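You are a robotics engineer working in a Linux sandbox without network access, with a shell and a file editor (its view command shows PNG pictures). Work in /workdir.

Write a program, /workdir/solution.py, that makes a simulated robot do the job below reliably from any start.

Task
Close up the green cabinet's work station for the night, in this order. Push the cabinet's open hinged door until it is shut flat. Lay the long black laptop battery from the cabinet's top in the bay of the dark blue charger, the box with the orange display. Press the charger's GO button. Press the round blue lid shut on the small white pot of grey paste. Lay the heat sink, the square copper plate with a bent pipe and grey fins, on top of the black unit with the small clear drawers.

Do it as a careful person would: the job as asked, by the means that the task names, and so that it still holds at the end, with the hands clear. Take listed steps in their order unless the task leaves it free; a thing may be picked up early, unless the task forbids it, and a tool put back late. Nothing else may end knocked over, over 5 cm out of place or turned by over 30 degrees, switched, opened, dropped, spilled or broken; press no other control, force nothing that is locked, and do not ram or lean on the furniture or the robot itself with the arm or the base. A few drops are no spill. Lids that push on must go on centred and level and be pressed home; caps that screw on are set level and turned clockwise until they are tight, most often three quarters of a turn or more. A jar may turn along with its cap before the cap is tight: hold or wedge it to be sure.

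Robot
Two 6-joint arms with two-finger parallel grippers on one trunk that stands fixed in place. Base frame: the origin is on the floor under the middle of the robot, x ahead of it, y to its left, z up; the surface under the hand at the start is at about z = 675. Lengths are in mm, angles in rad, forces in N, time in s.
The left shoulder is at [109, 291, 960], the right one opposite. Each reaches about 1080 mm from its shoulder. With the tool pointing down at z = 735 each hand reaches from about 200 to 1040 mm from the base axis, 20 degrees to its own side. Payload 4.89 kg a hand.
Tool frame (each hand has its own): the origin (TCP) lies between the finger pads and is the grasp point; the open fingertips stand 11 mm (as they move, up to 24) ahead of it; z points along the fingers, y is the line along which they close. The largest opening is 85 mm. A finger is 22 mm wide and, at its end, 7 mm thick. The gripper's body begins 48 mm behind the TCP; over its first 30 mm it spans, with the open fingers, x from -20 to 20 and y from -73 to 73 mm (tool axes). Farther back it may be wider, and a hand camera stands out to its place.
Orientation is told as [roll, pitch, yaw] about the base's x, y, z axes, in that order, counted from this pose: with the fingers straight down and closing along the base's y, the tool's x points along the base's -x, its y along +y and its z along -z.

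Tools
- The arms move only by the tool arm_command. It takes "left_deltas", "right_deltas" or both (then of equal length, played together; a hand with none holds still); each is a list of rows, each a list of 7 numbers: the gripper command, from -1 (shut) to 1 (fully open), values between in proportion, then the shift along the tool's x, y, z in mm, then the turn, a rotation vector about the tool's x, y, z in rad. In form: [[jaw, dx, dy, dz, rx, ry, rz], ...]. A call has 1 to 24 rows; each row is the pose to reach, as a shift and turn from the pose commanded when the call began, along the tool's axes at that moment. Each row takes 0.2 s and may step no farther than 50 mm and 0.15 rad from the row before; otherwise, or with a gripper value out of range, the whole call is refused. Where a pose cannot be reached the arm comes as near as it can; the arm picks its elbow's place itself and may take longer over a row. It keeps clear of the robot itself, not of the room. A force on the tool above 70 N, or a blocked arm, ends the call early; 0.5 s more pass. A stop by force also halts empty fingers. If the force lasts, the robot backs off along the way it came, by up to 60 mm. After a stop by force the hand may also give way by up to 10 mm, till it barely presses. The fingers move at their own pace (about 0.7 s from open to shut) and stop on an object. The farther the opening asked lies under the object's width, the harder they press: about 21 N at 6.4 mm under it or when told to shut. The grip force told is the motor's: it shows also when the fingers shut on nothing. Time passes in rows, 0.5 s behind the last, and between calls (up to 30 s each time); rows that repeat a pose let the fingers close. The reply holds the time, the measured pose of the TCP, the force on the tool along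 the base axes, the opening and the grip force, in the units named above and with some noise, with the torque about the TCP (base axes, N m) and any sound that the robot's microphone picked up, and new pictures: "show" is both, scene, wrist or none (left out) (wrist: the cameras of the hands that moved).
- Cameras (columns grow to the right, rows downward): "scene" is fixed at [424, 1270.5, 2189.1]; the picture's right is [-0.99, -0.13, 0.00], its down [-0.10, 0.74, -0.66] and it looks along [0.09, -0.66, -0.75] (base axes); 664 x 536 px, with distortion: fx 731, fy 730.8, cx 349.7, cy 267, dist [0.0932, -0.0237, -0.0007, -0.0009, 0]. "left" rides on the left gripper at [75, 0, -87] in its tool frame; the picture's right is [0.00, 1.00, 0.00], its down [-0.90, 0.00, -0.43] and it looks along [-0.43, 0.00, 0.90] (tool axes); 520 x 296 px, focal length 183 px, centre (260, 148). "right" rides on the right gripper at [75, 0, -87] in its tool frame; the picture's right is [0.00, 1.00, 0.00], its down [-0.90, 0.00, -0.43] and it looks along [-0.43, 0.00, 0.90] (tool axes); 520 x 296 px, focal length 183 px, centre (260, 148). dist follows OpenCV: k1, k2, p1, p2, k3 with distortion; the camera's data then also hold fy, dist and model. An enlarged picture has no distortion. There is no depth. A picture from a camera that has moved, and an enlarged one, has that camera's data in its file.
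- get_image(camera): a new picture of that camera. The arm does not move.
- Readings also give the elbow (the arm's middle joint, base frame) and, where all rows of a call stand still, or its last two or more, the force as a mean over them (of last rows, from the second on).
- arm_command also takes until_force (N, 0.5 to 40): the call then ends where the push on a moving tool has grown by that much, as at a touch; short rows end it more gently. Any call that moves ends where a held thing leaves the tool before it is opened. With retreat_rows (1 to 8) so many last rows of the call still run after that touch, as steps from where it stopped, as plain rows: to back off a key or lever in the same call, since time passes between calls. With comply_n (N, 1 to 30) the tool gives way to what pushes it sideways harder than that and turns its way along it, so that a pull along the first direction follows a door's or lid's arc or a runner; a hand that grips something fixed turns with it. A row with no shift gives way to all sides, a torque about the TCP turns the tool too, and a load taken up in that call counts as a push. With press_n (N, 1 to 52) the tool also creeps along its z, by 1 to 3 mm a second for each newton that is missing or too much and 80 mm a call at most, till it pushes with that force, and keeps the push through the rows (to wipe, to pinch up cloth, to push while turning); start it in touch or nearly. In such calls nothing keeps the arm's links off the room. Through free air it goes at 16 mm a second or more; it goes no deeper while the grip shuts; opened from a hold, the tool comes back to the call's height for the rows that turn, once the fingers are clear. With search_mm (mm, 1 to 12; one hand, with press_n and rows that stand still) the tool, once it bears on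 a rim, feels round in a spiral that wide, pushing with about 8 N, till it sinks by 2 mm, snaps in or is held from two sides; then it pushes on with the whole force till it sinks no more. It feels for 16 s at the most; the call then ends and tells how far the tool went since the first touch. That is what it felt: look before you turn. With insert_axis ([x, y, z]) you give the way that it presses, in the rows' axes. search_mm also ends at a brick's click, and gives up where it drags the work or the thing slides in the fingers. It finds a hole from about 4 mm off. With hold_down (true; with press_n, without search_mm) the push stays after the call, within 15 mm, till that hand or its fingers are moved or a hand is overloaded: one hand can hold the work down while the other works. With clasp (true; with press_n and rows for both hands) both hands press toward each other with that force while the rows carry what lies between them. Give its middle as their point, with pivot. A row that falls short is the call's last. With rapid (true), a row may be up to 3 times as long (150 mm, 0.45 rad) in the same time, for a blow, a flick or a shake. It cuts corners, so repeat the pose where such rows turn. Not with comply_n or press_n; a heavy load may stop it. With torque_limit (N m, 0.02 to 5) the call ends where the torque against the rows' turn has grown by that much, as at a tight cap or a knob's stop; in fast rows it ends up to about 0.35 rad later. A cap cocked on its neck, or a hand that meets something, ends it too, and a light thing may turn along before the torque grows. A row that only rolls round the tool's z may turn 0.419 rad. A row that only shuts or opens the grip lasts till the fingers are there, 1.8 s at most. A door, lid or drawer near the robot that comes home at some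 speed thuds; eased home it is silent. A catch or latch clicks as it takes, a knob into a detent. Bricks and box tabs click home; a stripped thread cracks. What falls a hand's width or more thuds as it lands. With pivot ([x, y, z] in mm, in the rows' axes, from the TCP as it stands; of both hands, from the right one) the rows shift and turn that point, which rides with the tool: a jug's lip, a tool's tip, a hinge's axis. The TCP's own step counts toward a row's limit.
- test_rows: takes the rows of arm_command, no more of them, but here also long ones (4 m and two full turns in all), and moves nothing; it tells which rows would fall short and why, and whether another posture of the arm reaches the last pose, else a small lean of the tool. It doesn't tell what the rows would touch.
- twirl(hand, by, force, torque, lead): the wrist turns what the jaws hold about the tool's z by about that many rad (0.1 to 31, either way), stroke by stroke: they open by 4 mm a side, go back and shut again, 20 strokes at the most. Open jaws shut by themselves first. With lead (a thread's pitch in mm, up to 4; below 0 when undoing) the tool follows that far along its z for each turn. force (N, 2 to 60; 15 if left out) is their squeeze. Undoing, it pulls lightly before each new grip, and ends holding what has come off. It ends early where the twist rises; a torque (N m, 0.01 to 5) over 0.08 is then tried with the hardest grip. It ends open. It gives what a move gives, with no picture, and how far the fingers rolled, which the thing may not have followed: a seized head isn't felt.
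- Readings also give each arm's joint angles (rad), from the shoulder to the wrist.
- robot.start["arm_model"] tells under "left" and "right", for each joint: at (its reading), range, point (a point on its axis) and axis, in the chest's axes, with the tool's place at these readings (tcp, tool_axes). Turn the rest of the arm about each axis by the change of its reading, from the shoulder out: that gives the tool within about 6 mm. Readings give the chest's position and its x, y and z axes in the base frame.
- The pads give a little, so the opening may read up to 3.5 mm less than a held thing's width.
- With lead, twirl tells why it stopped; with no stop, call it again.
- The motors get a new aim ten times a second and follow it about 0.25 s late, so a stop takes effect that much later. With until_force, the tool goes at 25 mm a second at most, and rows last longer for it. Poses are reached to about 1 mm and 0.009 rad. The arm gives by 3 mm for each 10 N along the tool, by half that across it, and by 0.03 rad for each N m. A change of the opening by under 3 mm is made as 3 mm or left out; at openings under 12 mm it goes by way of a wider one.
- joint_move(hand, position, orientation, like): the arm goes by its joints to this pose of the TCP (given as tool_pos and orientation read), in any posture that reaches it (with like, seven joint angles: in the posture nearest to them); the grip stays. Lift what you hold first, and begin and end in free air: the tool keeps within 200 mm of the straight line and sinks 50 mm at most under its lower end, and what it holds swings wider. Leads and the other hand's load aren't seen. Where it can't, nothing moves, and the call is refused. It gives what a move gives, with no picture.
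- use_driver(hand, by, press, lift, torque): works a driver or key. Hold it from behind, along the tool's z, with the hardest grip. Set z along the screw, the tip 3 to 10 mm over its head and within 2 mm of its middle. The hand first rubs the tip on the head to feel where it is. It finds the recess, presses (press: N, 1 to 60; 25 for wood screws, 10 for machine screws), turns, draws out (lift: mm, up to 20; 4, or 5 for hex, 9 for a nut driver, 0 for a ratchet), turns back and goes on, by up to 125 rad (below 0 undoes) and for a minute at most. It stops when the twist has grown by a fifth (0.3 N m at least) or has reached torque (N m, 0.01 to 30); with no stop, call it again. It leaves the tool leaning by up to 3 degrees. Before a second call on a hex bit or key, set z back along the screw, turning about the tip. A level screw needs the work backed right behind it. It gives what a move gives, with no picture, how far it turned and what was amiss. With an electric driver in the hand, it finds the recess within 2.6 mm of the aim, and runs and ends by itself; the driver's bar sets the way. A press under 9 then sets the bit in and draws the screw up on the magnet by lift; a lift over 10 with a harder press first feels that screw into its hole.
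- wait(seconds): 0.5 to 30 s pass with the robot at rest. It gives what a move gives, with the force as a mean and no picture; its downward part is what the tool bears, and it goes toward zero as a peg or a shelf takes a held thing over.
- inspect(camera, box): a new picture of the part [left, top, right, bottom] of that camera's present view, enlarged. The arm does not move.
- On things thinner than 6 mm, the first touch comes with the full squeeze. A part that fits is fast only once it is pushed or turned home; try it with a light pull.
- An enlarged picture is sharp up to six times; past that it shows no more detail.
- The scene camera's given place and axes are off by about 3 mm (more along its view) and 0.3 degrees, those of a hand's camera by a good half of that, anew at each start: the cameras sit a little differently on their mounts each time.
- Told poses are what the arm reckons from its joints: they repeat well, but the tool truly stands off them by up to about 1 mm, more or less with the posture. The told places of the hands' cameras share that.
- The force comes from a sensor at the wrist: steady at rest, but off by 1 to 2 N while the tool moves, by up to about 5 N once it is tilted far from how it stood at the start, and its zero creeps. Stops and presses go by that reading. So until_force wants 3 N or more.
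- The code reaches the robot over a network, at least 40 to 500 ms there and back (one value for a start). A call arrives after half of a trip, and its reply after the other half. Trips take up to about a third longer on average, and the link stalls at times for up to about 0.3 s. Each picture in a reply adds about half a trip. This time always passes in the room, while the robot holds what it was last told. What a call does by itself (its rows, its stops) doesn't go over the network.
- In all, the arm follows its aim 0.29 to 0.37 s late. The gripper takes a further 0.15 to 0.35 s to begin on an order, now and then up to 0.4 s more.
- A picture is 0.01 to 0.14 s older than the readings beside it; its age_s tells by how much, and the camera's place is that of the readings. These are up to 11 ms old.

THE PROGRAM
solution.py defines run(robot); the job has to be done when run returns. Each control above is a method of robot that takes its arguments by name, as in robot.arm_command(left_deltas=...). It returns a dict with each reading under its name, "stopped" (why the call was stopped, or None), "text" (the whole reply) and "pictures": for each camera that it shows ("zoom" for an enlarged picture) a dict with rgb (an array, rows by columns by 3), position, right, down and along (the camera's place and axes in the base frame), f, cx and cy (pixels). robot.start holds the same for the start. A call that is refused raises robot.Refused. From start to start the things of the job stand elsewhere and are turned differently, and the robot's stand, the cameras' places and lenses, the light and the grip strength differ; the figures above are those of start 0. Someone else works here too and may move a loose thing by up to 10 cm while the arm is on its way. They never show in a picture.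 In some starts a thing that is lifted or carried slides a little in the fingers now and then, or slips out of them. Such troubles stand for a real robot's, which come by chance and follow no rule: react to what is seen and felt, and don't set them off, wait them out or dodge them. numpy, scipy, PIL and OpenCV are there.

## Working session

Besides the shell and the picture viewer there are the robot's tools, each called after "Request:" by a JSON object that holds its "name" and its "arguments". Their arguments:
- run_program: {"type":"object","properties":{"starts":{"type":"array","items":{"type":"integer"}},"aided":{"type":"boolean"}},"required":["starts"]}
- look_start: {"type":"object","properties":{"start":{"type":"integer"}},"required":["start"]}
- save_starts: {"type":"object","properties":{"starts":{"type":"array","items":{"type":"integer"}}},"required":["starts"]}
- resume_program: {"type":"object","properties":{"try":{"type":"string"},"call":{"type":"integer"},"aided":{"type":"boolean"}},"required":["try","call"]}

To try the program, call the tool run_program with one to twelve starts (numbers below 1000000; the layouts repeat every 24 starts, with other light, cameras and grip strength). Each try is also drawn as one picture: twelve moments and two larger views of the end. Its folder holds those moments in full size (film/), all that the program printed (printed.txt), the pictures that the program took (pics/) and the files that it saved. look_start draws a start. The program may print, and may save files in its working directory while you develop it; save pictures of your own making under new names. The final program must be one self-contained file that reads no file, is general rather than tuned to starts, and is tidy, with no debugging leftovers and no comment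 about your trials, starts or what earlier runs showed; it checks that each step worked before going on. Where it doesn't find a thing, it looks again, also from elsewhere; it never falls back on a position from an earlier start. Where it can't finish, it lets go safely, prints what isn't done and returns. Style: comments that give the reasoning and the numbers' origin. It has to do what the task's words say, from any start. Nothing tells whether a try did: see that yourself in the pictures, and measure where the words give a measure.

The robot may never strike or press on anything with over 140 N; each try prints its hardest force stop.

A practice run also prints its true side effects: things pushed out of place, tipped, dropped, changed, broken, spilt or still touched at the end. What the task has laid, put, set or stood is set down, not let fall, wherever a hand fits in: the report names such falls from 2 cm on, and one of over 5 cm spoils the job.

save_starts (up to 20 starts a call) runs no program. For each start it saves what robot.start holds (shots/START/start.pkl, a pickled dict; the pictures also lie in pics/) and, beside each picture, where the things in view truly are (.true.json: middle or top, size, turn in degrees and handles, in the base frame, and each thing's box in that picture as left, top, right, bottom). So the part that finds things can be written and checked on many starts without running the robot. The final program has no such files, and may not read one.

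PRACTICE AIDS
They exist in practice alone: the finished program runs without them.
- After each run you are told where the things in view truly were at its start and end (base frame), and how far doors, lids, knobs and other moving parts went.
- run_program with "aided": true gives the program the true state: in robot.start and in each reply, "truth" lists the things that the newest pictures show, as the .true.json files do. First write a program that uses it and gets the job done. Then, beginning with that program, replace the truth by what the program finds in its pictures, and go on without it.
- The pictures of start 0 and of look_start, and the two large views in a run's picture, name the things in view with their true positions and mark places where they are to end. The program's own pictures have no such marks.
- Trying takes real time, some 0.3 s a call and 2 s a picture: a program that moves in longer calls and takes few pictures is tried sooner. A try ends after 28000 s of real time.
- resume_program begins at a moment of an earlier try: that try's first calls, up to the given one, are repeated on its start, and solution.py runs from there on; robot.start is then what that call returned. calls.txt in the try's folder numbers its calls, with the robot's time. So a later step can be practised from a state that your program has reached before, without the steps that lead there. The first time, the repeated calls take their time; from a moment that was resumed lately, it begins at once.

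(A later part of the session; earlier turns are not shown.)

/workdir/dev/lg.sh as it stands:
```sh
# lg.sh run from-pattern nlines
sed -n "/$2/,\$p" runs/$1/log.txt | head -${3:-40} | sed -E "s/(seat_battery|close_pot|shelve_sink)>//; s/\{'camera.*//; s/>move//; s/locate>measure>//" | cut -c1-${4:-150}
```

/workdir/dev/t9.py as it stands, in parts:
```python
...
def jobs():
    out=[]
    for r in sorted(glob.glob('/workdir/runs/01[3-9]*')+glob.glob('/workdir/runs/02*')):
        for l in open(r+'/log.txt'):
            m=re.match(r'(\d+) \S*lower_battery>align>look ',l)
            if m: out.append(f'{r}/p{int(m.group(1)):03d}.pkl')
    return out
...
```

```bash
cd /workdir && for r in runs/018_*; do echo "== $r"; sed -n '/lower_battery>align>look/,/press_go/p' $r/log.txt | grep -E "fit|lower_battery>feel|slide>feel|touch>feel|settle" | grep -v "^      search" | sed -E "s/(seat_battery|close_pot|shelve_sink)>//; s/\{'camera.*//; s/>move//; s/locate>measure>//; s/lower_battery>//; s/^[0-9]+ [0-9.]+ //; s/ yaw -?[0-9.]+//; s/ w [0-9.]+ [0-9.]+//" | awk '/touch>feel/{printf "%s ", $5; next} {print}' | cut -c1-110 | head -12; echo; done; cat /tmp/dry1.txt | cut -c1-260
```

```text
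== runs/018_start32
      fit battery [652.7 108.4 718.9 -0.4 0.3 -90.0] err [-1.3  2.3  0.4] tilt 1
      fit charger [636.0 51.7 674.9 -0.0 0.0 -0.3] err [-2.   1.7 -0.1] tilt 0
feel 6 [654.4 59.3 728.7 0.1 -20.2 -90.6] F [0.2, -0.2, -3.3] TOUCH
slide>feel 6 [654.6 72.4 729.3 0.1 -20.2 -90.6] F [0.2, -0.1, -4.1] TOUCH
feel 4 [654.6 72.1 728.5 0.0 -19.2 -90.5] F [0.5, -0.9, -3.4] TOUCH
      fit charger [635.2 51.5 675.9 -0.1 0.1 -0.1] err [-2.8 -1.4  0.9] tilt 0
      fit battery [653.6 51.0 723.3 0.3 -0.1 90.0] err [ 0.6 -2.  29.8] tilt 0
735.7 735.6 

== runs/018_start34
      fit battery [656.2 111.5 719.5 -0.1 0.4 -89.9] err [ 1.2 -0.5 -4. ] tilt 1
      fit charger [641.2 50.7 674.9 -0.0 -0.0 -0.2] err [ 3.2  0.7 -0.1] tilt 0
feel 6 [657.7 57.7 744.0 -0.2 -17.9 -90.4] F [-1.0, -0.3, -2.1] TOUCH
feel 6 [660.2 57.7 743.8 -0.2 -17.9 -90.4] F [-1.3, 0.4, -2.5] TOUCH
feel 6 [653.8 57.3 734.5 -0.1 -18.4 -90.0] F [-0.7, 0.3, -2.1] 
slide>feel 6 [653.5 61.2 735.7 0.2 -18.6 -89.9] F [-1.4, 0.5, -2.2] TOUCH
feel 4 [653.4 57.5 728.6 -0.5 -12.8 -89.9] F [0.1, -0.3, -1.5] TOUCH
      fit charger [637.7 50.2 670.7 -0.0 0.0 0.2] err [ 1.7  0.2 -4.3] tilt 0
      fit battery [656.6 50.0 718.4 0.4 -0.2 90.3] err [ 5.6  7.  18.9] tilt 3
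746.5 737.2 settle_battery>travel 12 [654.2 50.0 776.8 -0.2 0.1 -90.1] F [-0.9, 0.3, 0.6] 
settle_battery>travel>grip 3 [654.2 50.0 776.8 -0.2 0.0 -90.0] F [-0.7, 0.5, 0.5] 
settle_battery 1 [654.1 50.0 747.0 -0.3 0.1 -90.0] F [-0.8, 0.4, 0.7] 

== runs/018_start39
      fit battery [659.9 86.6 720.5 0.1 -0.3 -89.8] err [ 0.9 -1.3 -1. ] tilt 1
      fit charger [639.9 149.4 675.1 -0.0 0.0 -0.1] err [ 1.9 -0.6  0.1] tilt 0
feel 6 [655.6 139.8 728.7 -0.1 -28.7 90.0] F [-0.8, -0.3, -1.7] TOUCH
slide>feel 6 [655.2 127.6 729.4 -0.2 -28.8 90.1] F [-0.7, 0.0, -2.6] TOUCH
feel 3 [656.3 128.8 728.5 0.1 -28.2 89.9] F [-1.2, 0.1, -2.2] TOUCH
      fit charger [641.8 145.5 673.9 -0.1 -0.0 -0.3] err [ 2.8 -1.5 -1.1] tilt 0
      fit battery [660.0 145.7 721.4 0.2 0.0 89.8] err [ 2.1 -2.3 27.9] tilt 0
735.6 735.8 

== runs/018_start42
      fit battery [651.8 106.1 720.0 -0.4 -0.5 -90.6] err [-5.1  0.2  1.5] tilt 3
      fit charger [631.7 49.3 675.2 -0.0 0.0 -0.3] err [-6.3 -0.7  0.2] tilt 0
feel 6 [651.8 51.4 727.6 -0.6 -10.8 -88.0] F [0.5, -1.0, -1.4] TOUCH
slide>feel 6 [652.2 67.5 728.5 -0.3 -11.0 -88.0] F [0.5, -1.3, -2.3] TOUCH
feel 4 [652.4 66.3 727.3 -0.5 -10.0 -88.0] F [0.1, -1.0, -1.2] TOUCH
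      fit charger [639.4 51.0 677.3 -0.1 0.0 0.2] err [ 0.4 -2.9  2.3] tilt 0
      fit battery [656.8 50.7 724.6 -0.3 -0.1 -89.7] err [ 7.8 -2.3 25.1] tilt 16
744.1 743.9 settle_battery>travel 12 [655.8 51.4 777.1 0.1 -0.1 -89.6] F [0.0, -0.5, 0.1] 
settle_battery>travel>grip 3 [655.8 51.4 777.2 0.1 -0.2 -89.5] F [0.0, -0.4, 0.0] 
settle_battery 1 [655.8 51.3 747.2 0.1 -0.2 -89.5] F [0.5, -0.7, 0.9] 
settle_battery>feel 5 [656.0 51.3 727.1 0.1 -0.2 -89.5] F [0.4, -0.5, 0.7] 
settle_battery>grip 3 [655.8 51.3 727.2 0.1 -0.2 -89.5] F [0.2, -0.5, 0.7] 

== runs/018_start43
      fit battery [655.5 159.2 719.6 -0.2 0.1 -90.0] err [-0.5  1.2  0.1] tilt 1
      fit charger [636.9 100.7 675.1 -0.0 0.0 0.2] err [-0.1  0.7  0.1] tilt 0
feel 6 [652.9 109.0 728.2 -0.1 -20.2 -89.7] F [1.1, 0.0, -2.1] TOUCH
slide>feel 6 [653.6 121.7 729.5 -0.1 -20.2 -89.7] F [1.3, -0.1, -2.8] TOUCH
feel 4 [653.2 121.1 728.4 0.1 -19.2 -89.8] F [0.9, -0.7, -1.9] TOUCH
      fit charger [638.8 103.1 675.4 -0.1 0.0 0.3] err [1.8 0.1 0.4] tilt 0
      fit battery [657.2 102.8 722.8 -0.5 0.2 -89.6] err [ 5.3  0.8 29.3] tilt 0
735.5 735.4 

== runs/018_start44
      fit battery [652.2 158.1 718.6 -0.2 -0.4 -89.6] err [ 0.2 -1.8  0.1] tilt 0
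      fit charger [638.6 98.5 675.1 0.0 0.0 0.1] err [ 0.6 -1.5  0.1] tilt 0
feel 6 [654.1 111.5 730.1 -0.3 -28.8 -89.9] F [1.4, -0.7, -2.8] TOUCH
slide>feel 6 [654.9 126.9 731.2 -0.3 -28.7 -89.8] F [1.0, -0.9, -4.1] TOUCH
feel 3 [655.0 126.0 730.1 -0.3 -28.0 -89.7] F [1.7, -1.5, -3.2] TOUCH
      fit charger [638.5 105.9 673.7 -0.1 0.1 0.3] err [ 0.6  0.9 -1.3] tilt 0
      fit battery None 
737.0 736.8 

(18, 4) charger[718 2 675 0 0 4] FAIL battery: the battery can't be reached where it lies (battery>lower_battery>take) at [790 51 1029 0 5 0] l49/0 h28/35 2s
(12, 9) charger[732 106 675 0 0 -2] drag drag drag drag drag drag drag drag drag drag drag drag FAIL battery: no grasp on the battery (battery>lower_battery>take) at [881 162 1029 0 -5 0] l49/0 h28/25 9s
240
```

Request:
{"name": "run_program", "arguments": {"starts": [45,46,47,48,50,51,53,54,55,58,60,61], "aided": true}}

```text
start 45: the program ran to its end; ended at 204 s after 112 calls; force stops 0; side effects: none; picture: runs/019_start45/film.png
truly, at the start (base frame, mm): green cabinet left door middle [436.0, 293.0, 341.0], turned to 15.0 degrees (shut 0.0, open 100.0); high-capacity spare battery middle [794.0, 32.0, 687.0], turned -78.0 degrees; battery charger bay top [655.0, 100.0, 693.0], turned -90.0 degrees; charge button middle [606.0, 20.0, 707.0], slid to -0.0 (shut 0.0, open 2.0); thermal paste pot middle [728.0, 264.0, 685.0], turned 157.0 degrees; copper heat sink middle [836.0, 291.0, 680.0], turned -90.0 degrees; small parts cabinet top top [920.0, -90.0, 975.0], turned -90.0 degrees
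truly, at the end (base frame, mm): green cabinet left door middle [485.0, 288.0, 341.0], turned to -0.0 degrees (shut 0.0, open 100.0); high-capacity spare battery middle [652.0, 102.0, 703.0], turned -90.0 degrees; battery charger bay top [654.0, 102.0, 693.0], turned -90.0 degrees; charge button middle [605.0, 22.0, 708.0], slid to -0.0 (shut 0.0, open 2.0); thermal paste pot middle [730.0, 264.0, 685.0], turned 156.0 degrees; copper heat sink middle [929.0, 24.0, 980.0], turned -180.0 degrees; small parts cabinet top top [920.0, -90.0, 975.0], turned -90.0 degrees; top left small parts cabinet drawer middle [915.0, 56.0, 923.0], slid to 0.0 (shut 0.0, open 125.0); top second small parts cabinet drawer middle [915.0, -41.0, 923.0], slid to 0.0 (shut 0.0, open 125.0); second left small parts cabinet drawer middle [915.0, 56.0, 850.0], slid to 0.0 (shut 0.0, open 125.0); second second small parts cabinet drawer middle [915.0, -41.0, 850.0], slid to 0.0 (shut 0.0, open 125.0); top third small parts cabinet drawer middle [915.0, -138.0, 923.0], slid to 0.0 (shut 0.0, open 125.0); battery charger plug middle [1044.0, 200.0, 860.0], turned -90.0 degrees; third left small parts cabinet drawer middle [915.0, 56.0, 777.0], slid to 0.0 (shut 0.0, open 125.0); second third small parts cabinet drawer middle [915.0, -138.0, 850.0], slid to 0.0 (shut 0.0, open 125.0); third second small parts cabinet drawer middle [915.0, -41.0, 777.0], slid to 0.0 (shut 0.0, open 125.0)
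truly, parts that move: green cabinet left door turns from 0 (shut) to 100 (open) degrees: 15 at the start, -0 to 15 on the way, -0 at the end; charge button slides from 0 (shut) to 2 (open) mm: -0 at the start, -0 to 1.5 on the way, -0 at the end; top left small parts cabinet drawer slides from 0 (shut) to 125 (open) mm: 0 at the start, 0 to 0 on the way, 0 at the end; second left small parts cabinet drawer slides from 0 (shut) to 125 (open) mm: 0 at the start, 0 to 0 on the way, 0 at the end; green cabinet right door turns from 0 (shut) to 100 (open) degrees: 0 at the start, 0 to 0 on the way, 0 at the end; top second small parts cabinet drawer slides from 0 (shut) to 125 (open) mm: 0 at the start, 0 to 0 on the way, 0 at the end; third left small parts cabinet drawer slides from 0 (shut) to 125 (open) mm: 0 at the start, 0 to 0 on the way, 0 at the end; second second small parts cabinet drawer slides from 0 (shut) to 125 (open) mm: 0 at the start, 0 to 0 on the way, 0 at the end
lay the heat sink on the unit: no free way for the arm
lay the heat sink on the unit: no free way for the arm
lay the heat sink on the unit: no free way for the arm
lay the heat sink on the unit: no free way for the arm
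lay the heat sink on the unit: no free way for the arm
lay the heat sink on the unit: no free way for the arm
lay the heat sink on the unit: no free way for the arm
lay the heat sink on the unit: no free way for the arm
lay the heat sink on the unit: no free way for the arm
lay the heat sink on the unit: no free way for the arm
lay the heat sink on the unit: no free way for the arm
lay the heat sink on the unit: no free way for the arm
Not done: lay the heat sink on the unit, withdraw

start 46: the program ran to its end; ended at 201 s after 125 calls; force stops 0; side effects: none; picture: runs/019_start46/film.png
truly, at the start (base frame, mm): green cabinet left door middle [436.0, 293.0, 341.0], turned to 15.0 degrees (shut 0.0, open 100.0); high-capacity spare battery middle [802.0, 60.0, 686.0], turned 97.0 degrees; battery charger bay top [655.0, 100.0, 693.0], turned -90.0 degrees; charge button middle [606.0, 20.0, 707.0], slid to -0.0 (shut 0.0, open 2.0); thermal paste pot middle [593.0, 260.0, 685.0], turned 180.0 degrees; copper heat sink middle [809.0, 299.0, 680.0], turned -76.0 degrees; small parts cabinet top top [920.0, -90.0, 975.0], turned -90.0 degrees
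truly, at the end (base frame, mm): green cabinet left door middle [485.0, 288.0, 341.0], turned to -0.0 degrees (shut 0.0, open 100.0); high-capacity spare battery middle [655.0, 98.0, 703.0], turned -90.0 degrees; battery charger bay top [654.0, 97.0, 693.0], turned -90.0 degrees; charge button middle [605.0, 17.0, 707.0], slid to -0.0 (shut 0.0, open 2.0); thermal paste pot middle [593.0, 261.0, 685.0], turned 180.0 degrees; copper heat sink middle [929.0, 0.0, 980.0], turned -135.0 degrees; paste pot lid middle [593.0, 261.0, 693.0], turned -30.0 degrees; plastic paste spreader middle [582.0, 315.0, 678.0], turned -10.0 degrees; second left small parts cabinet drawer middle [915.0, 56.0, 850.0], slid to 0.0 (shut 0.0, open 125.0); battery charger middle [637.0, 97.0, 690.0], turned -90.0 degrees; top second small parts cabinet drawer middle [915.0, -41.0, 923.0], slid to 0.0 (shut 0.0, open 125.0); battery charger plug middle [1044.0, 200.0, 860.0], turned -90.0 degrees
truly, parts that move: green cabinet left door turns from 0 (shut) to 100 (open) degrees: 15 at the start, -0 to 15 on the way, -0 at the end; charge button slides from 0 (shut) to 2 (open) mm: -0 at the start, -0 to 1.4 on the way, -0 at the end; top left small parts cabinet drawer slides from 0 (shut) to 125 (open) mm: 0 at the start, 0 to 0 on the way, 0 at the end; second left small parts cabinet drawer slides from 0 (shut) to 125 (open) mm: 0 at the start, 0 to 0 on the way, 0 at the end; green cabinet right door turns from 0 (shut) to 100 (open) degrees: 0 at the start, 0 to 0 on the way, 0 at the end; top second small parts cabinet drawer slides from 0 (shut) to 125 (open) mm: 0 at the start, 0 to 0 on the way, 0 at the end; third left small parts cabinet drawer slides from 0 (shut) to 125 (open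) mm: 0 at the start, 0 to 0 on the way, 0 at the end; second second small parts cabinet drawer slides from 0 (shut) to 125 (open) mm: 0 at the start, 0 to 0 on the way, 0 at the end
press the lid on the pot: the lid isn't where it was
All done.

start 47: the program ran to its end; ended at 210 s after 122 calls; force stops 0; side effects: none; picture: runs/019_start47/film.png
truly, at the start (base frame, mm): green cabinet left door middle [436.0, 243.0, 341.0], turned to 15.0 degrees (shut 0.0, open 100.0); high-capacity spare battery middle [797.0, 33.0, 684.0], turned -114.0 degrees; battery charger bay top [654.0, 50.0, 693.0], turned -90.0 degrees; charge button middle [606.0, -30.0, 707.0], slid to -0.0 (shut 0.0, open 2.0); thermal paste pot middle [532.0, 151.0, 685.0], turned 39.0 degrees; copper heat sink middle [888.0, 267.0, 680.0], turned -118.0 degrees; small parts cabinet top top [920.0, -140.0, 975.0], turned -90.0 degrees
truly, at the end (base frame, mm): green cabinet left door middle [485.0, 238.0, 341.0], turned to -0.0 degrees (shut 0.0, open 100.0); high-capacity spare battery middle [654.0, 51.0, 703.0], turned -89.0 degrees; battery charger bay top [655.0, 53.0, 693.0], turned -89.0 degrees; charge button middle [607.0, -28.0, 707.0], slid to -0.0 (shut 0.0, open 2.0); thermal paste pot middle [532.0, 151.0, 685.0], turned 39.0 degrees; copper heat sink middle [932.0, -77.0, 980.0], turned -135.0 degrees; small parts cabinet top top [920.0, -140.0, 975.0], turned -90.0 degrees; top left small parts cabinet drawer middle [915.0, 5.0, 923.0], slid to 0.0 (shut 0.0, open 125.0); plastic paste spreader middle [583.0, 264.0, 678.0], turned -10.0 degrees; paste pot lid middle [532.0, 151.0, 693.0], turned -30.0 degrees; second left small parts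 cabinet drawer middle [915.0, 5.0, 850.0], slid to 0.0 (shut 0.0, open 125.0); battery charger middle [638.0, 52.0, 690.0], turned -89.0 degrees; top second small parts cabinet drawer middle [915.0, -92.0, 923.0], slid to 0.0 (shut 0.0, open 125.0); wireless card middle [881.0, 5.0, 761.0], turned -90.0 degrees; battery charger plug middle [1044.0, 150.0, 860.0], turned -90.0 degrees; third left small parts cabinet drawer middle [915.0, 5.0, 777.0], slid to 0.0 (shut 0.0, open 125.0)
truly, parts that move: green cabinet left door turns from 0 (shut) to 100 (open) degrees: 15 at the start, -0 to 15 on the way, -0 at the end; charge button slides from 0 (shut) to 2 (open) mm: -0 at the start, -0 to 1.4 on the way, -0 at the end; top left small parts cabinet drawer slides from 0 (shut) to 125 (open) mm: 0 at the start, 0 to 0 on the way, 0 at the end; second left small parts cabinet drawer slides from 0 (shut) to 125 (open) mm: 0 at the start, 0 to 0 on the way, 0 at the end; top second small parts cabinet drawer slides from 0 (shut) to 125 (open) mm: 0 at the start, 0 to 0 on the way, 0 at the end; green cabinet right door turns from 0 (shut) to 100 (open) degrees: 0 at the start, 0 to 0 on the way, 0 at the end; third left small parts cabinet drawer slides from 0 (shut) to 125 (open) mm: 0 at the start, 0 to 0 on the way, 0 at the end; second second small parts cabinet drawer slides from 0 (shut) to 125 (open) mm: 0 at the start, 0 to 0 on the way, 0 at the end
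All done.

start 48: the program ran to its end; ended at 197 s after 117 calls; force stops 0; side effects: none; picture: runs/019_start48/film.png
truly, at the start (base frame, mm): green cabinet left door middle [436.0, 343.0, 341.0], turned to 15.0 degrees (shut 0.0, open 100.0); high-capacity spare battery middle [780.0, 115.0, 689.0], turned -91.0 degrees; battery charger bay top [655.0, 150.0, 693.0], turned -90.0 degrees; charge button middle [606.0, 70.0, 707.0], slid to -0.0 (shut 0.0, open 2.0); thermal paste pot middle [724.0, 321.0, 685.0], turned -137.0 degrees; copper heat sink middle [836.0, 339.0, 680.0], turned 88.0 degrees; small parts cabinet top top [920.0, -40.0, 975.0], turned -90.0 degrees
truly, at the end (base frame, mm): green cabinet left door middle [485.0, 338.0, 341.0], turned to -0.0 degrees (shut 0.0, open 100.0); high-capacity spare battery middle [653.0, 151.0, 703.0], turned -90.0 degrees; battery charger bay top [655.0, 153.0, 693.0], turned -90.0 degrees; charge button middle [606.0, 73.0, 707.0], slid to -0.0 (shut 0.0, open 2.0); thermal paste pot middle [726.0, 321.0, 685.0], turned -137.0 degrees; copper heat sink middle [912.0, 12.0, 980.0], turned 45.0 degrees; paste pot lid middle [726.0, 321.0, 693.0], turned -90.0 degrees; top left small parts cabinet drawer middle [915.0, 105.0, 923.0], slid to 0.0 (shut 0.0, open 125.0); plastic paste spreader middle [583.0, 364.0, 678.0], turned -10.0 degrees; second left small parts cabinet drawer middle [915.0, 105.0, 850.0], slid to 0.0 (shut 0.0, open 125.0); battery charger middle [638.0, 153.0, 690.0], turned -90.0 degrees; top second small parts cabinet drawer middle [915.0, 8.0, 923.0], slid to 0.0 (shut 0.0, open 125.0); wireless card middle [881.0, 105.0, 761.0], turned -90.0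 degrees; battery charger plug middle [1044.0, 250.0, 860.0], turned -90.0 degrees
truly, parts that move: green cabinet left door turns from 0 (shut) to 100 (open) degrees: 15 at the start, -0 to 15 on the way, -0 at the end; charge button slides from 0 (shut) to 2 (open) mm: -0 at the start, -0 to 1.5 on the way, -0 at the end; top left small parts cabinet drawer slides from 0 (shut) to 125 (open) mm: 0 at the start, 0 to 0 on the way, 0 at the end; second left small parts cabinet drawer slides from 0 (shut) to 125 (open) mm: 0 at the start, 0 to 0 on the way, 0 at the end; top second small parts cabinet drawer slides from 0 (shut) to 125 (open) mm: 0 at the start, 0 to 0 on the way, 0 at the end; green cabinet right door turns from 0 (shut) to 100 (open) degrees: 0 at the start, 0 to 0 on the way, 0 at the end; third left small parts cabinet drawer slides from 0 (shut) to 125 (open) mm: 0 at the start, 0 to 0 on the way, 0 at the end; second second small parts cabinet drawer slides from 0 (shut) to 125 (open) mm: 0 at the start, 0 to 0 on the way, 0 at the end
All done.

start 50: the program ran to its end; ended at 253 s after 137 calls; force stops 0; side effects: none; picture: runs/019_start50/film.png
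truly, at the start (base frame, mm): green cabinet left door middle [436.0, 393.0, 341.0], turned to 15.0 degrees (shut 0.0, open 100.0); high-capacity spare battery middle [797.0, 183.0, 684.0], turned -114.0 degrees; battery charger bay top [654.0, 200.0, 693.0], turned -90.0 degrees; charge button middle [606.0, 120.0, 707.0], slid to -0.0 (shut 0.0, open 2.0); thermal paste pot middle [521.0, 322.0, 685.0], turned -140.0 degrees; copper heat sink middle [834.0, 413.0, 680.0], turned -168.0 degrees; small parts cabinet top top [920.0, 10.0, 975.0], turned -90.0 degrees
truly, at the end (base frame, mm): green cabinet left door middle [485.0, 388.0, 341.0], turned to -0.0 degrees (shut 0.0, open 100.0); high-capacity spare battery middle [652.0, 201.0, 703.0], turned -90.0 degrees; battery charger bay top [654.0, 202.0, 693.0], turned -90.0 degrees; charge button middle [606.0, 122.0, 707.0], slid to -0.0 (shut 0.0, open 2.0); thermal paste pot middle [522.0, 322.0, 685.0], turned -140.0 degrees; copper heat sink middle [932.0, 72.0, 980.0], turned -134.0 degrees; small parts cabinet top top [920.0, 10.0, 975.0], turned -90.0 degrees; top left small parts cabinet drawer middle [915.0, 155.0, 923.0], slid to 0.0 (shut 0.0, open 125.0); plastic paste spreader middle [583.0, 414.0, 678.0], turned -10.0 degrees; paste pot lid middle [522.0, 322.0, 693.0], turned -60.0 degrees; second left small parts cabinet drawer middle [915.0, 155.0, 850.0], slid to 0.0 (shut 0.0, open 125.0); battery charger middle [637.0, 202.0, 690.0], turned -90.0 degrees; top second small parts cabinet drawer middle [915.0, 58.0, 923.0], slid to 0.0 (shut 0.0, open 125.0); wireless card middle [881.0, 155.0, 761.0], turned -90.0 degrees; battery charger plug middle [1044.0, 300.0, 860.0], turned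 -90.0 degrees; third left small parts cabinet drawer middle [915.0, 155.0, 777.0], slid to 0.0 (shut 0.0, open 125.0)
truly, parts that move: green cabinet left door turns from 0 (shut) to 100 (open) degrees: 15 at the start, -0 to 15 on the way, -0 at the end; charge button slides from 0 (shut) to 2 (open) mm: -0 at the start, -0 to 1.5 on the way, -0 at the end; top left small parts cabinet drawer slides from 0 (shut) to 125 (open) mm: 0 at the start, 0 to 0 on the way, 0 at the end; second left small parts cabinet drawer slides from 0 (shut) to 125 (open) mm: 0 at the start, 0 to 0 on the way, 0 at the end; green cabinet right door turns from 0 (shut) to 100 (open) degrees: 0 at the start, 0 to 0 on the way, 0 at the end; top second small parts cabinet drawer slides from 0 (shut) to 125 (open) mm: 0 at the start, 0 to 0 on the way, 0 at the end; third left small parts cabinet drawer slides from 0 (shut) to 125 (open) mm: 0 at the start, 0 to 0 on the way, 0 at the end; second second small parts cabinet drawer slides from 0 (shut) to 125 (open) mm: 0 at the start, 0 to 0 on the way, 0 at the end
All done.

start 51: the program ran to its end; ended at 215 s after 120 calls; force stops 0; side effects: none; picture: runs/019_start51/film.png
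truly, at the start (base frame, mm): green cabinet left door middle [436.0, 343.0, 341.0], turned to 15.0 degrees (shut 0.0, open 100.0); high-capacity spare battery middle [813.0, 87.0, 687.0], turned -90.0 degrees; battery charger bay top [655.0, 150.0, 693.0], turned -90.0 degrees; charge button middle [606.0, 70.0, 707.0], slid to -0.0 (shut 0.0, open 2.0); thermal paste pot middle [733.0, 311.0, 685.0], turned 73.0 degrees; copper heat sink middle [872.0, 367.0, 680.0], turned -89.0 degrees; small parts cabinet top top [920.0, -40.0, 975.0], turned -90.0 degrees
truly, at the end (base frame, mm): green cabinet left door middle [485.0, 338.0, 341.0], turned to -0.0 degrees (shut 0.0, open 100.0); high-capacity spare battery middle [658.0, 149.0, 703.0], turned 90.0 degrees; battery charger bay top [656.0, 147.0, 693.0], turned -90.0 degrees; charge button middle [606.0, 67.0, 707.0], slid to -0.0 (shut 0.0, open 2.0); thermal paste pot middle [734.0, 312.0, 685.0], turned 73.0 degrees; copper heat sink middle [929.0, 23.0, 980.0], turned -135.0 degrees; small parts cabinet top top [920.0, -40.0, 975.0], turned -90.0 degrees; paste pot lid middle [734.0, 312.0, 693.0], turned -90.0 degrees; top left small parts cabinet drawer middle [915.0, 105.0, 923.0], slid to 0.0 (shut 0.0, open 125.0); plastic paste spreader middle [583.0, 364.0, 678.0], turned -10.0 degrees; second left small parts cabinet drawer middle [915.0, 105.0, 850.0], slid to 0.0 (shut 0.0, open 125.0); battery charger middle [639.0, 147.0, 690.0], turned -90.0 degrees; wireless card middle [881.0, 105.0, 761.0], turned -90.0 degrees; top second small parts cabinet drawer middle [915.0, 8.0, 923.0], slid to 0.0 (shut 0.0, open 125.0); battery charger plug middle [1044.0, 250.0, 860.0], turned -90.0 degrees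; third left small parts cabinet drawer middle [915.0, 105.0, 777.0], slid to 0.0 (shut 0.0, open 125.0)
truly, parts that move: green cabinet left door turns from 0 (shut) to 100 (open) degrees: 15 at the start, -0 to 15 on the way, -0 at the end; charge button slides from 0 (shut) to 2 (open) mm: -0 at the start, -0 to 1.4 on the way, -0 at the end; top left small parts cabinet drawer slides from 0 (shut) to 125 (open) mm: 0 at the start, 0 to 0 on the way, 0 at the end; second left small parts cabinet drawer slides from 0 (shut) to 125 (open) mm: 0 at the start, 0 to 0 on the way, 0 at the end; top second small parts cabinet drawer slides from 0 (shut) to 125 (open) mm: 0 at the start, 0 to 0 on the way, 0 at the end; green cabinet right door turns from 0 (shut) to 100 (open) degrees: 0 at the start, 0 to 0 on the way, 0 at the end; third left small parts cabinet drawer slides from 0 (shut) to 125 (open) mm: 0 at the start, 0 to 0 on the way, 0 at the end; second second small parts cabinet drawer slides from 0 (shut) to 125 (open) mm: 0 at the start, 0 to 0 on the way, 0 at the end
All done.

start 53: the program ran to its end; ended at 205 s after 123 calls; force stops 0; side effects: none; picture: runs/019_start53/film.png
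truly, at the start (base frame, mm): green cabinet left door middle [436.0, 293.0, 341.0], turned to 15.0 degrees (shut 0.0, open 100.0); high-capacity spare battery middle [797.0, 83.0, 684.0], turned -114.0 degrees; battery charger bay top [654.0, 100.0, 693.0], turned -90.0 degrees; thermal paste pot middle [682.0, 265.0, 685.0], turned 17.0 degrees; copper heat sink middle [859.0, 327.0, 680.0], turned -74.0 degrees; small parts cabinet top top [920.0, -90.0, 975.0], turned -90.0 degrees
truly, at the end (base frame, mm): green cabinet left door middle [485.0, 288.0, 341.0], turned to -0.0 degrees (shut 0.0, open 100.0); high-capacity spare battery middle [655.0, 101.0, 703.0], turned -89.0 degrees; battery charger bay top [656.0, 103.0, 693.0], turned -89.0 degrees; charge button middle [609.0, 22.0, 707.0], slid to -0.0 (shut 0.0, open 2.0); thermal paste pot middle [684.0, 265.0, 685.0], turned 17.0 degrees; copper heat sink middle [927.0, 8.0, 980.0], turned -135.0 degrees; small parts cabinet top top [920.0, -90.0, 975.0], turned -90.0 degrees; paste pot lid middle [684.0, 265.0, 693.0], turned -30.0 degrees; top left small parts cabinet drawer middle [915.0, 55.0, 923.0], slid to 0.0 (shut 0.0, open 125.0); plastic paste spreader middle [583.0, 314.0, 678.0], turned -10.0 degrees; second left small parts cabinet drawer middle [915.0, 55.0, 850.0], slid to 0.0 (shut 0.0, open 125.0); battery charger middle [639.0, 102.0, 690.0], turned -89.0 degrees; top second small parts cabinet drawer middle [915.0, -42.0, 923.0], slid to 0.0 (shut 0.0, open 125.0); battery charger plug middle [1044.0, 200.0, 860.0], turned -90.0 degrees
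truly, parts that move: green cabinet left door turns from 0 (shut) to 100 (open) degrees: 15 at the start, -0 to 15 on the way, -0 at the end; top left small parts cabinet drawer slides from 0 (shut) to 125 (open) mm: 0 at the start, 0 to 0 on the way, 0 at the end; second left small parts cabinet drawer slides from 0 (shut) to 125 (open) mm: 0 at the start, 0 to 0 on the way, 0 at the end; charge button slides from 0 (shut) to 2 (open) mm: -0 at the start, -0 to 1.5 on the way, -0 at the end; green cabinet right door turns from 0 (shut) to 100 (open) degrees: 0 at the start, 0 to 0 on the way, 0 at the end; top second small parts cabinet drawer slides from 0 (shut) to 125 (open) mm: 0 at the start, 0 to 0 on the way, 0 at the end; third left small parts cabinet drawer slides from 0 (shut) to 125 (open) mm: 0 at the start, 0 to 0 on the way, 0 at the end; second second small parts cabinet drawer slides from 0 (shut) to 125 (open) mm: 0 at the start, 0 to 0 on the way, 0 at the end
All done.

start 54: the program ran to its end; ended at 276 s after 136 calls; force stops 0; side effects: none; picture: runs/019_start54/film.png
truly, at the start (base frame, mm): green cabinet left door middle [436.0, 343.0, 341.0], turned to 15.0 degrees (shut 0.0, open 100.0); high-capacity spare battery middle [786.0, 119.0, 687.0], turned 71.0 degrees; battery charger bay top [655.0, 150.0, 693.0], turned -90.0 degrees; charge button middle [606.0, 70.0, 707.0], slid to -0.0 (shut 0.0, open 2.0); thermal paste pot middle [700.0, 350.0, 685.0], turned -90.0 degrees; copper heat sink middle [968.0, 364.0, 680.0], turned -106.0 degrees; small parts cabinet top top [920.0, -40.0, 975.0], turned -90.0 degrees
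truly, at the end (base frame, mm): green cabinet left door middle [485.0, 338.0, 341.0], turned to -0.0 degrees (shut 0.0, open 100.0); high-capacity spare battery middle [655.0, 148.0, 703.0], turned -90.0 degrees; battery charger bay top [655.0, 148.0, 693.0], turned -90.0 degrees; charge button middle [605.0, 68.0, 707.0], slid to -0.0 (shut 0.0, open 2.0); thermal paste pot middle [702.0, 350.0, 685.0], turned -90.0 degrees; copper heat sink middle [932.0, 23.0, 980.0], turned -134.0 degrees; small parts cabinet top top [920.0, -40.0, 975.0], turned -90.0 degrees; paste pot lid middle [702.0, 350.0, 693.0], turned -94.0 degrees; top left small parts cabinet drawer middle [915.0, 105.0, 923.0], slid to 0.0 (shut 0.0, open 125.0); plastic paste spreader middle [583.0, 364.0, 678.0], turned -10.0 degrees; second left small parts cabinet drawer middle [915.0, 105.0, 850.0], slid to 0.0 (shut 0.0, open 125.0); battery charger middle [638.0, 148.0, 690.0], turned -90.0 degrees; top second small parts cabinet drawer middle [915.0, 8.0, 923.0], slid to 0.0 (shut 0.0, open 125.0); battery charger plug middle [1044.0, 250.0, 860.0], turned -90.0 degrees; third left small parts cabinet drawer middle [915.0, 105.0, 777.0], slid to 0.0 (shut 0.0, open 125.0); battery charger cord middle [910.0, 244.0, 703.0]
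truly, parts that move: green cabinet left door turns from 0 (shut) to 100 (open) degrees: 15 at the start, -0 to 15 on the way, -0 at the end; charge button slides from 0 (shut) to 2 (open) mm: -0 at the start, -0 to 1.5 on the way, -0 at the end; top left small parts cabinet drawer slides from 0 (shut) to 125 (open) mm: 0 at the start, 0 to 0 on the way, 0 at the end; second left small parts cabinet drawer slides from 0 (shut) to 125 (open) mm: 0 at the start, 0 to 0 on the way, 0 at the end; green cabinet right door turns from 0 (shut) to 100 (open) degrees: 0 at the start, 0 to 0 on the way, 0 at the end; top second small parts cabinet drawer slides from 0 (shut) to 125 (open) mm: 0 at the start, 0 to 0 on the way, 0 at the end; third left small parts cabinet drawer slides from 0 (shut) to 125 (open) mm: 0 at the start, 0 to 0 on the way, 0 at the end; second second small parts cabinet drawer slides from 0 (shut) to 125 (open) mm: 0 at the start, 0 to 0 on the way, 0 at the end
All done.

start 55: the program ran to its end; ended at 188 s after 116 calls; force stops 0; side effects: none; picture: runs/019_start55/film.png
truly, at the start (base frame, mm): green cabinet left door middle [436.0, 343.0, 341.0], turned to 15.0 degrees (shut 0.0, open 100.0); high-capacity spare battery middle [828.0, 189.0, 684.0], turned -174.0 degrees; battery charger bay top [655.0, 150.0, 693.0], turned -90.0 degrees; charge button middle [606.0, 70.0, 707.0], slid to -0.0 (shut 0.0, open 2.0); thermal paste pot middle [536.0, 290.0, 685.0], turned -101.0 degrees; copper heat sink middle [836.0, 341.0, 680.0], turned -90.0 degrees; small parts cabinet top top [920.0, -40.0, 975.0], turned -90.0 degrees
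truly, at the end (base frame, mm): green cabinet left door middle [485.0, 338.0, 341.0], turned to -0.0 degrees (shut 0.0, open 100.0); high-capacity spare battery middle [657.0, 149.0, 703.0], turned -90.0 degrees; battery charger bay top [655.0, 147.0, 693.0], turned -90.0 degrees; charge button middle [606.0, 68.0, 707.0], slid to -0.0 (shut 0.0, open 2.0); thermal paste pot middle [537.0, 290.0, 685.0], turned -101.0 degrees; copper heat sink middle [931.0, 55.0, 980.0], turned -150.0 degrees; top left small parts cabinet drawer middle [915.0, 105.0, 923.0], slid to 0.0 (shut 0.0, open 125.0); paste pot lid middle [537.0, 290.0, 693.0], turned -60.0 degrees; plastic paste spreader middle [583.0, 364.0, 678.0], turned -10.0 degrees; second left small parts cabinet drawer middle [915.0, 105.0, 850.0], slid to 0.0 (shut 0.0, open 125.0); battery charger middle [638.0, 147.0, 690.0], turned -90.0 degrees; top second small parts cabinet drawer middle [915.0, 8.0, 923.0], slid to 0.0 (shut 0.0, open 125.0); wireless card middle [881.0, 105.0, 761.0], turned -90.0 degrees; battery charger plug middle [1044.0, 250.0, 860.0], turned -90.0 degrees; third left small parts cabinet drawer middle [915.0, 105.0, 777.0], slid to 0.0 (shut 0.0, open 125.0)
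truly, parts that move: green cabinet left door turns from 0 (shut) to 100 (open) degrees: 15 at the start, -0 to 15 on the way, -0 at the end; charge button slides from 0 (shut) to 2 (open) mm: -0 at the start, -0 to 1.5 on the way, -0 at the end; top left small parts cabinet drawer slides from 0 (shut) to 125 (open) mm: 0 at the start, 0 to 0 on the way, 0 at the end; second left small parts cabinet drawer slides from 0 (shut) to 125 (open) mm: 0 at the start, 0 to 0 on the way, 0 at the end; top second small parts cabinet drawer slides from 0 (shut) to 125 (open) mm: 0 at the start, 0 to 0 on the way, 0 at the end; green cabinet right door turns from 0 (shut) to 100 (open) degrees: 0 at the start, 0 to 0 on the way, 0 at the end; third left small parts cabinet drawer slides from 0 (shut) to 125 (open) mm: 0 at the start, 0 to 0 on the way, 0 at the end; second second small parts cabinet drawer slides from 0 (shut) to 125 (open) mm: 0 at the start, 0 to 0 on the way, 0 at the end
All done.

start 58: the program ran to its end; ended at 210 s after 118 calls; force stops 0; side effects: none; picture: runs/019_start58/film.png
truly, at the start (base frame, mm): green cabinet left door middle [436.0, 243.0, 341.0], turned to 15.0 degrees (shut 0.0, open 100.0); high-capacity spare battery middle [880.0, 98.0, 684.0], turned 6.0 degrees; battery charger bay top [655.0, 50.0, 693.0], turned -90.0 degrees; charge button middle [606.0, -30.0, 707.0], slid to -0.0 (shut 0.0, open 2.0); thermal paste pot middle [520.0, 186.0, 685.0], turned 60.0 degrees; copper heat sink middle [968.0, 261.0, 680.0], turned -68.0 degrees; small parts cabinet top top [920.0, -140.0, 975.0], turned -90.0 degrees
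truly, at the end (base frame, mm): green cabinet left door middle [485.0, 238.0, 341.0], turned to -0.0 degrees (shut 0.0, open 100.0); high-capacity spare battery middle [654.0, 51.0, 703.0], turned -90.0 degrees; battery charger bay top [656.0, 52.0, 693.0], turned -90.0 degrees; charge button middle [607.0, -28.0, 707.0], slid to -0.0 (shut 0.0, open 2.0); thermal paste pot middle [520.0, 186.0, 685.0], turned 60.0 degrees; copper heat sink middle [915.0, -22.0, 980.0], turned 0.0 degrees; small parts cabinet top top [920.0, -140.0, 975.0], turned -90.0 degrees; top left small parts cabinet drawer middle [915.0, 5.0, 923.0], slid to 0.0 (shut 0.0, open 125.0); plastic paste spreader middle [583.0, 264.0, 678.0], turned -10.0 degrees; paste pot lid middle [520.0, 186.0, 693.0], turned -60.0 degrees; second left small parts cabinet drawer middle [915.0, 5.0, 850.0], slid to 0.0 (shut 0.0, open 125.0); battery charger middle [639.0, 52.0, 690.0], turned -90.0 degrees; wireless card middle [881.0, 5.0, 761.0], turned -90.0 degrees; top second small parts cabinet drawer middle [915.0, -92.0, 923.0], slid to 0.0 (shut 0.0, open 125.0); battery charger plug middle [1044.0, 150.0, 860.0], turned -90.0 degrees; third left small parts cabinet drawer middle [915.0, 5.0, 777.0], slid to 0.0 (shut 0.0, open 125.0)
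truly, parts that move: green cabinet left door turns from 0 (shut) to 100 (open) degrees: 15 at the start, -0 to 15 on the way, -0 at the end; charge button slides from 0 (shut) to 2 (open) mm: -0 at the start, -0 to 1.4 on the way, -0 at the end; top left small parts cabinet drawer slides from 0 (shut) to 125 (open) mm: 0 at the start, 0 to 0 on the way, 0 at the end; second left small parts cabinet drawer slides from 0 (shut) to 125 (open) mm: 0 at the start, 0 to 0 on the way, 0 at the end; top second small parts cabinet drawer slides from 0 (shut) to 125 (open) mm: 0 at the start, 0 to 0 on the way, 0 at the end; green cabinet right door turns from 0 (shut) to 100 (open) degrees: 0 at the start, 0 to 0 on the way, 0 at the end; third left small parts cabinet drawer slides from 0 (shut) to 125 (open) mm: 0 at the start, 0 to 0 on the way, 0 at the end; second second small parts cabinet drawer slides from 0 (shut) to 125 (open) mm: 0 at the start, 0 to 0 on the way, 0 at the end
All done.

start 60: the program ran to its end; ended at 241 s after 127 calls; force stops 0; side effects: none; picture: runs/019_start60/film.png
truly, at the start (base frame, mm): green cabinet left door middle [436.0, 293.0, 341.0], turned to 15.0 degrees (shut 0.0, open 100.0); high-capacity spare battery middle [944.0, 141.0, 684.0], turned -5.0 degrees; battery charger bay top [655.0, 100.0, 693.0], turned -90.0 degrees; charge button middle [606.0, 20.0, 707.0], slid to -0.0 (shut 0.0, open 2.0); thermal paste pot middle [700.0, 300.0, 685.0], turned -90.0 degrees; copper heat sink middle [842.0, 308.0, 680.0], turned 8.0 degrees; small parts cabinet top top [920.0, -90.0, 975.0], turned -90.0 degrees
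truly, at the end (base frame, mm): green cabinet left door middle [485.0, 288.0, 341.0], turned to -0.0 degrees (shut 0.0, open 100.0); high-capacity spare battery middle [654.0, 100.0, 703.0], turned -89.0 degrees; battery charger bay top [656.0, 101.0, 693.0], turned -90.0 degrees; charge button middle [607.0, 21.0, 707.0], slid to -0.0 (shut 0.0, open 2.0); thermal paste pot middle [703.0, 300.0, 685.0], turned -90.0 degrees; copper heat sink middle [914.0, -37.0, 980.0], turned 45.0 degrees; paste pot lid middle [703.0, 300.0, 693.0], turned -88.0 degrees; top left small parts cabinet drawer middle [915.0, 55.0, 923.0], slid to 0.0 (shut 0.0, open 125.0); plastic paste spreader middle [583.0, 314.0, 678.0], turned -10.0 degrees; battery charger middle [639.0, 101.0, 690.0], turned -90.0 degrees; second left small parts cabinet drawer middle [915.0, 55.0, 850.0], slid to 0.0 (shut 0.0, open 125.0); top second small parts cabinet drawer middle [915.0, -42.0, 923.0], slid to 0.0 (shut 0.0, open 125.0); wireless card middle [881.0, 55.0, 761.0], turned -90.0 degrees; battery charger plug middle [1044.0, 200.0, 860.0], turned -90.0 degrees
truly, parts that move: green cabinet left door turns from 0 (shut) to 100 (open) degrees: 15 at the start, -0 to 15 on the way, -0 at the end; charge button slides from 0 (shut) to 2 (open) mm: -0 at the start, -0 to 1.5 on the way, -0 at the end; top left small parts cabinet drawer slides from 0 (shut) to 125 (open) mm: 0 at the start, 0 to 0 on the way, 0 at the end; second left small parts cabinet drawer slides from 0 (shut) to 125 (open) mm: 0 at the start, 0 to 0 on the way, 0 at the end; top second small parts cabinet drawer slides from 0 (shut) to 125 (open) mm: 0 at the start, 0 to 0 on the way, 0 at the end; green cabinet right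 door turns from 0 (shut) to 100 (open) degrees: 0 at the start, 0 to 0 on the way, 0 at the end; third left small parts cabinet drawer slides from 0 (shut) to 125 (open) mm: 0 at the start, 0 to 0 on the way, 0 at the end; second second small parts cabinet drawer slides from 0 (shut) to 125 (open) mm: 0 at the start, 0 to 0 on the way, 0 at the end
All done.

start 61: the program ran to its end; ended at 233 s after 121 calls; force stops 0; side effects: none; picture: runs/019_start61/film.png
truly, at the start (base frame, mm): green cabinet left door middle [436.0, 343.0, 341.0], turned to 15.0 degrees (shut 0.0, open 100.0); high-capacity spare battery middle [797.0, 133.0, 684.0], turned -114.0 degrees; battery charger bay top [654.0, 150.0, 693.0], turned -90.0 degrees; charge button middle [606.0, 70.0, 707.0], slid to -0.0 (shut 0.0, open 2.0); thermal paste pot middle [705.0, 314.0, 685.0], turned 102.0 degrees; copper heat sink middle [830.0, 353.0, 680.0], turned -155.0 degrees; small parts cabinet top top [920.0, -40.0, 975.0], turned -90.0 degrees
truly, at the end (base frame, mm): green cabinet left door middle [485.0, 338.0, 341.0], turned to -0.0 degrees (shut 0.0, open 100.0); high-capacity spare battery middle [651.0, 153.0, 704.0], turned -90.0 degrees; battery charger bay top [653.0, 154.0, 694.0], turned -90.0 degrees; charge button middle [604.0, 74.0, 709.0], slid to -0.0 (shut 0.0, open 2.0); thermal paste pot middle [707.0, 314.0, 685.0], turned 102.0 degrees; copper heat sink middle [931.0, 21.0, 980.0], turned -135.0 degrees; small parts cabinet top top [920.0, -40.0, 975.0], turned -90.0 degrees; paste pot lid middle [707.0, 314.0, 693.0], turned -60.0 degrees; top left small parts cabinet drawer middle [915.0, 106.0, 923.0], slid to 0.0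 (shut 0.0, open 125.0); plastic paste spreader middle [582.0, 365.0, 678.0], turned -10.0 degrees; battery charger middle [636.0, 154.0, 691.0], turned -90.0 degrees; second left small parts cabinet drawer middle [915.0, 106.0, 850.0], slid to 0.0 (shut 0.0, open 125.0); top second small parts cabinet drawer middle [915.0, 9.0, 923.0], slid to 0.0 (shut 0.0, open 125.0); battery charger plug middle [1044.0, 250.0, 860.0], turned -90.0 degrees; third left small parts cabinet drawer middle [915.0, 106.0, 777.0], slid to 0.0 (shut 0.0, open 125.0)
truly, parts that move: green cabinet left door turns from 0 (shut) to 100 (open) degrees: 15 at the start, -0 to 15 on the way, -0 at the end; charge button slides from 0 (shut) to 2 (open) mm: -0 at the start, -0 to 1.5 on the way, -0 at the end; top left small parts cabinet drawer slides from 0 (shut) to 125 (open) mm: 0 at the start, 0 to 0 on the way, 0 at the end; second left small parts cabinet drawer slides from 0 (shut) to 125 (open) mm: 0 at the start, 0 to 0 on the way, 0 at the end; green cabinet right door turns from 0 (shut) to 100 (open) degrees: 0 at the start, 0 to 0 on the way, 0 at the end; top second small parts cabinet drawer slides from 0 (shut) to 125 (open) mm: 0 at the start, 0 to 0 on the way, 0 at the end; third left small parts cabinet drawer slides from 0 (shut) to 125 (open) mm: 0 at the start, 0 to 0 on the way, 0 at the end; second second small parts cabinet drawer slides from 0 (shut) to 125 (open) mm: 0 at the start, 0 to 0 on the way, 0 at the end
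All done.
```

```bash
cd /workdir && grep -B6 -m1 "!!" runs/019_start45/log.txt | sed -E "s/(seat_battery|close_pot|shelve_sink)>//; s/\{'camera.*//; s/>move//" | cut -c1-140; grep -A3 -m1 "!!" runs/019_start45/log.txt | cut -c1-140; grep -E "measure>look|fit battery|align>look|lift>look" runs/019_start51/log.txt | sed -E "s/(seat_battery|close_pot|shelve_sink)>//; s/\{'camera.*//; s/>move//" | head -16 | cut -c1-130; ls runs/019_start61/film | tail -3
```

```text
107 189.8 take>close_on>grip 3 [802.1 315.3 700.8 0.2 -25.1 89.3] F [-1.9, 0.4, 1.1] w 44.0 32.4 
108 191.9 take>lift 5 [802.3 316.3 729.0 0.5 -25.2 89.2] F [-2.2, 1.0, -0.4] w 44.0 32.4 
109 197.7 carry>travel 24 [952.9 59.0 1025.4 0.5 -25.0 0.0] F [-0.4, 0.1, -1.1] w 44.0 32.0 
110 200.2 feel 9 [953.9 59.5 1000.5 0.2 -25.1 0.2] F [-0.4, 1.3, 0.0] w 44.0 32.7 TOUCH
111 202.2 release>grip 3 [953.9 59.4 1000.4 0.7 -24.9 0.0] F [-0.2, 1.0, -0.1] w 56.4 0.0 
112 203.6 release 1 [953.8 59.0 1044.9 1.2 -24.8 -0.2] F [0.0, 0.9, -0.1] w 56.0 0.0 
!! lay the heat sink on the unit: no free way for the arm
!! lay the heat sink on the unit: no free way for the arm
!! lay the heat sink on the unit: no free way for the arm
!! lay the heat sink on the unit: no free way for the arm
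!! lay the heat sink on the unit: no free way for the arm
20 locate>measure>look inspect 
22 locate>measure>look inspect 
      fit battery [817.4 88.1 674.0 0.5 0.2 89.6] err [ 4.4  1.2 -3.5] yaw -90.0 tilt 5
25 lower_battery>take>measure>look inspect 
      fit battery [814.8 84.0 675.4 3.5 0.3 90.0] err [ 2.4 -3.  -2.1] yaw -90.0 tilt 5
35 lower_battery>take>locate>measure>look inspect 
      fit battery [817.4 177.4 674.7 1.7 0.2 89.3] err [ 3.6  0.4 -3.8] yaw -91.0 tilt 2
37 lower_battery>take>measure>look inspect 
      fit battery [815.8 173.5 674.9 -0.1 -0.8 89.5] err [ 1.8 -3.6 -3.6] yaw -91.0 tilt 2
43 lower_battery>take>lift>look get_image 
      fit battery [794.1 174.6 703.8 0.0 -2.5 88.5] err [ 1.1 -1.8 -2.7] yaw -91.0 tilt 2
46 lower_battery>align>look inspect 
      fit battery [659.7 89.7 719.5 -0.1 -0.6 -90.0] err [ 0.7  1.8 -2. ] yaw 90.0 tilt 0
59 locate>measure>look inspect 
      fit battery [660.5 147.7 721.2 0.3 0.0 89.7] err [ 2.6 -1.3 27.7] yaw 90.0 tilt 0
76 locate>measure>look inspect 
09_178s.png
10_201s.png
11_233s.png
```

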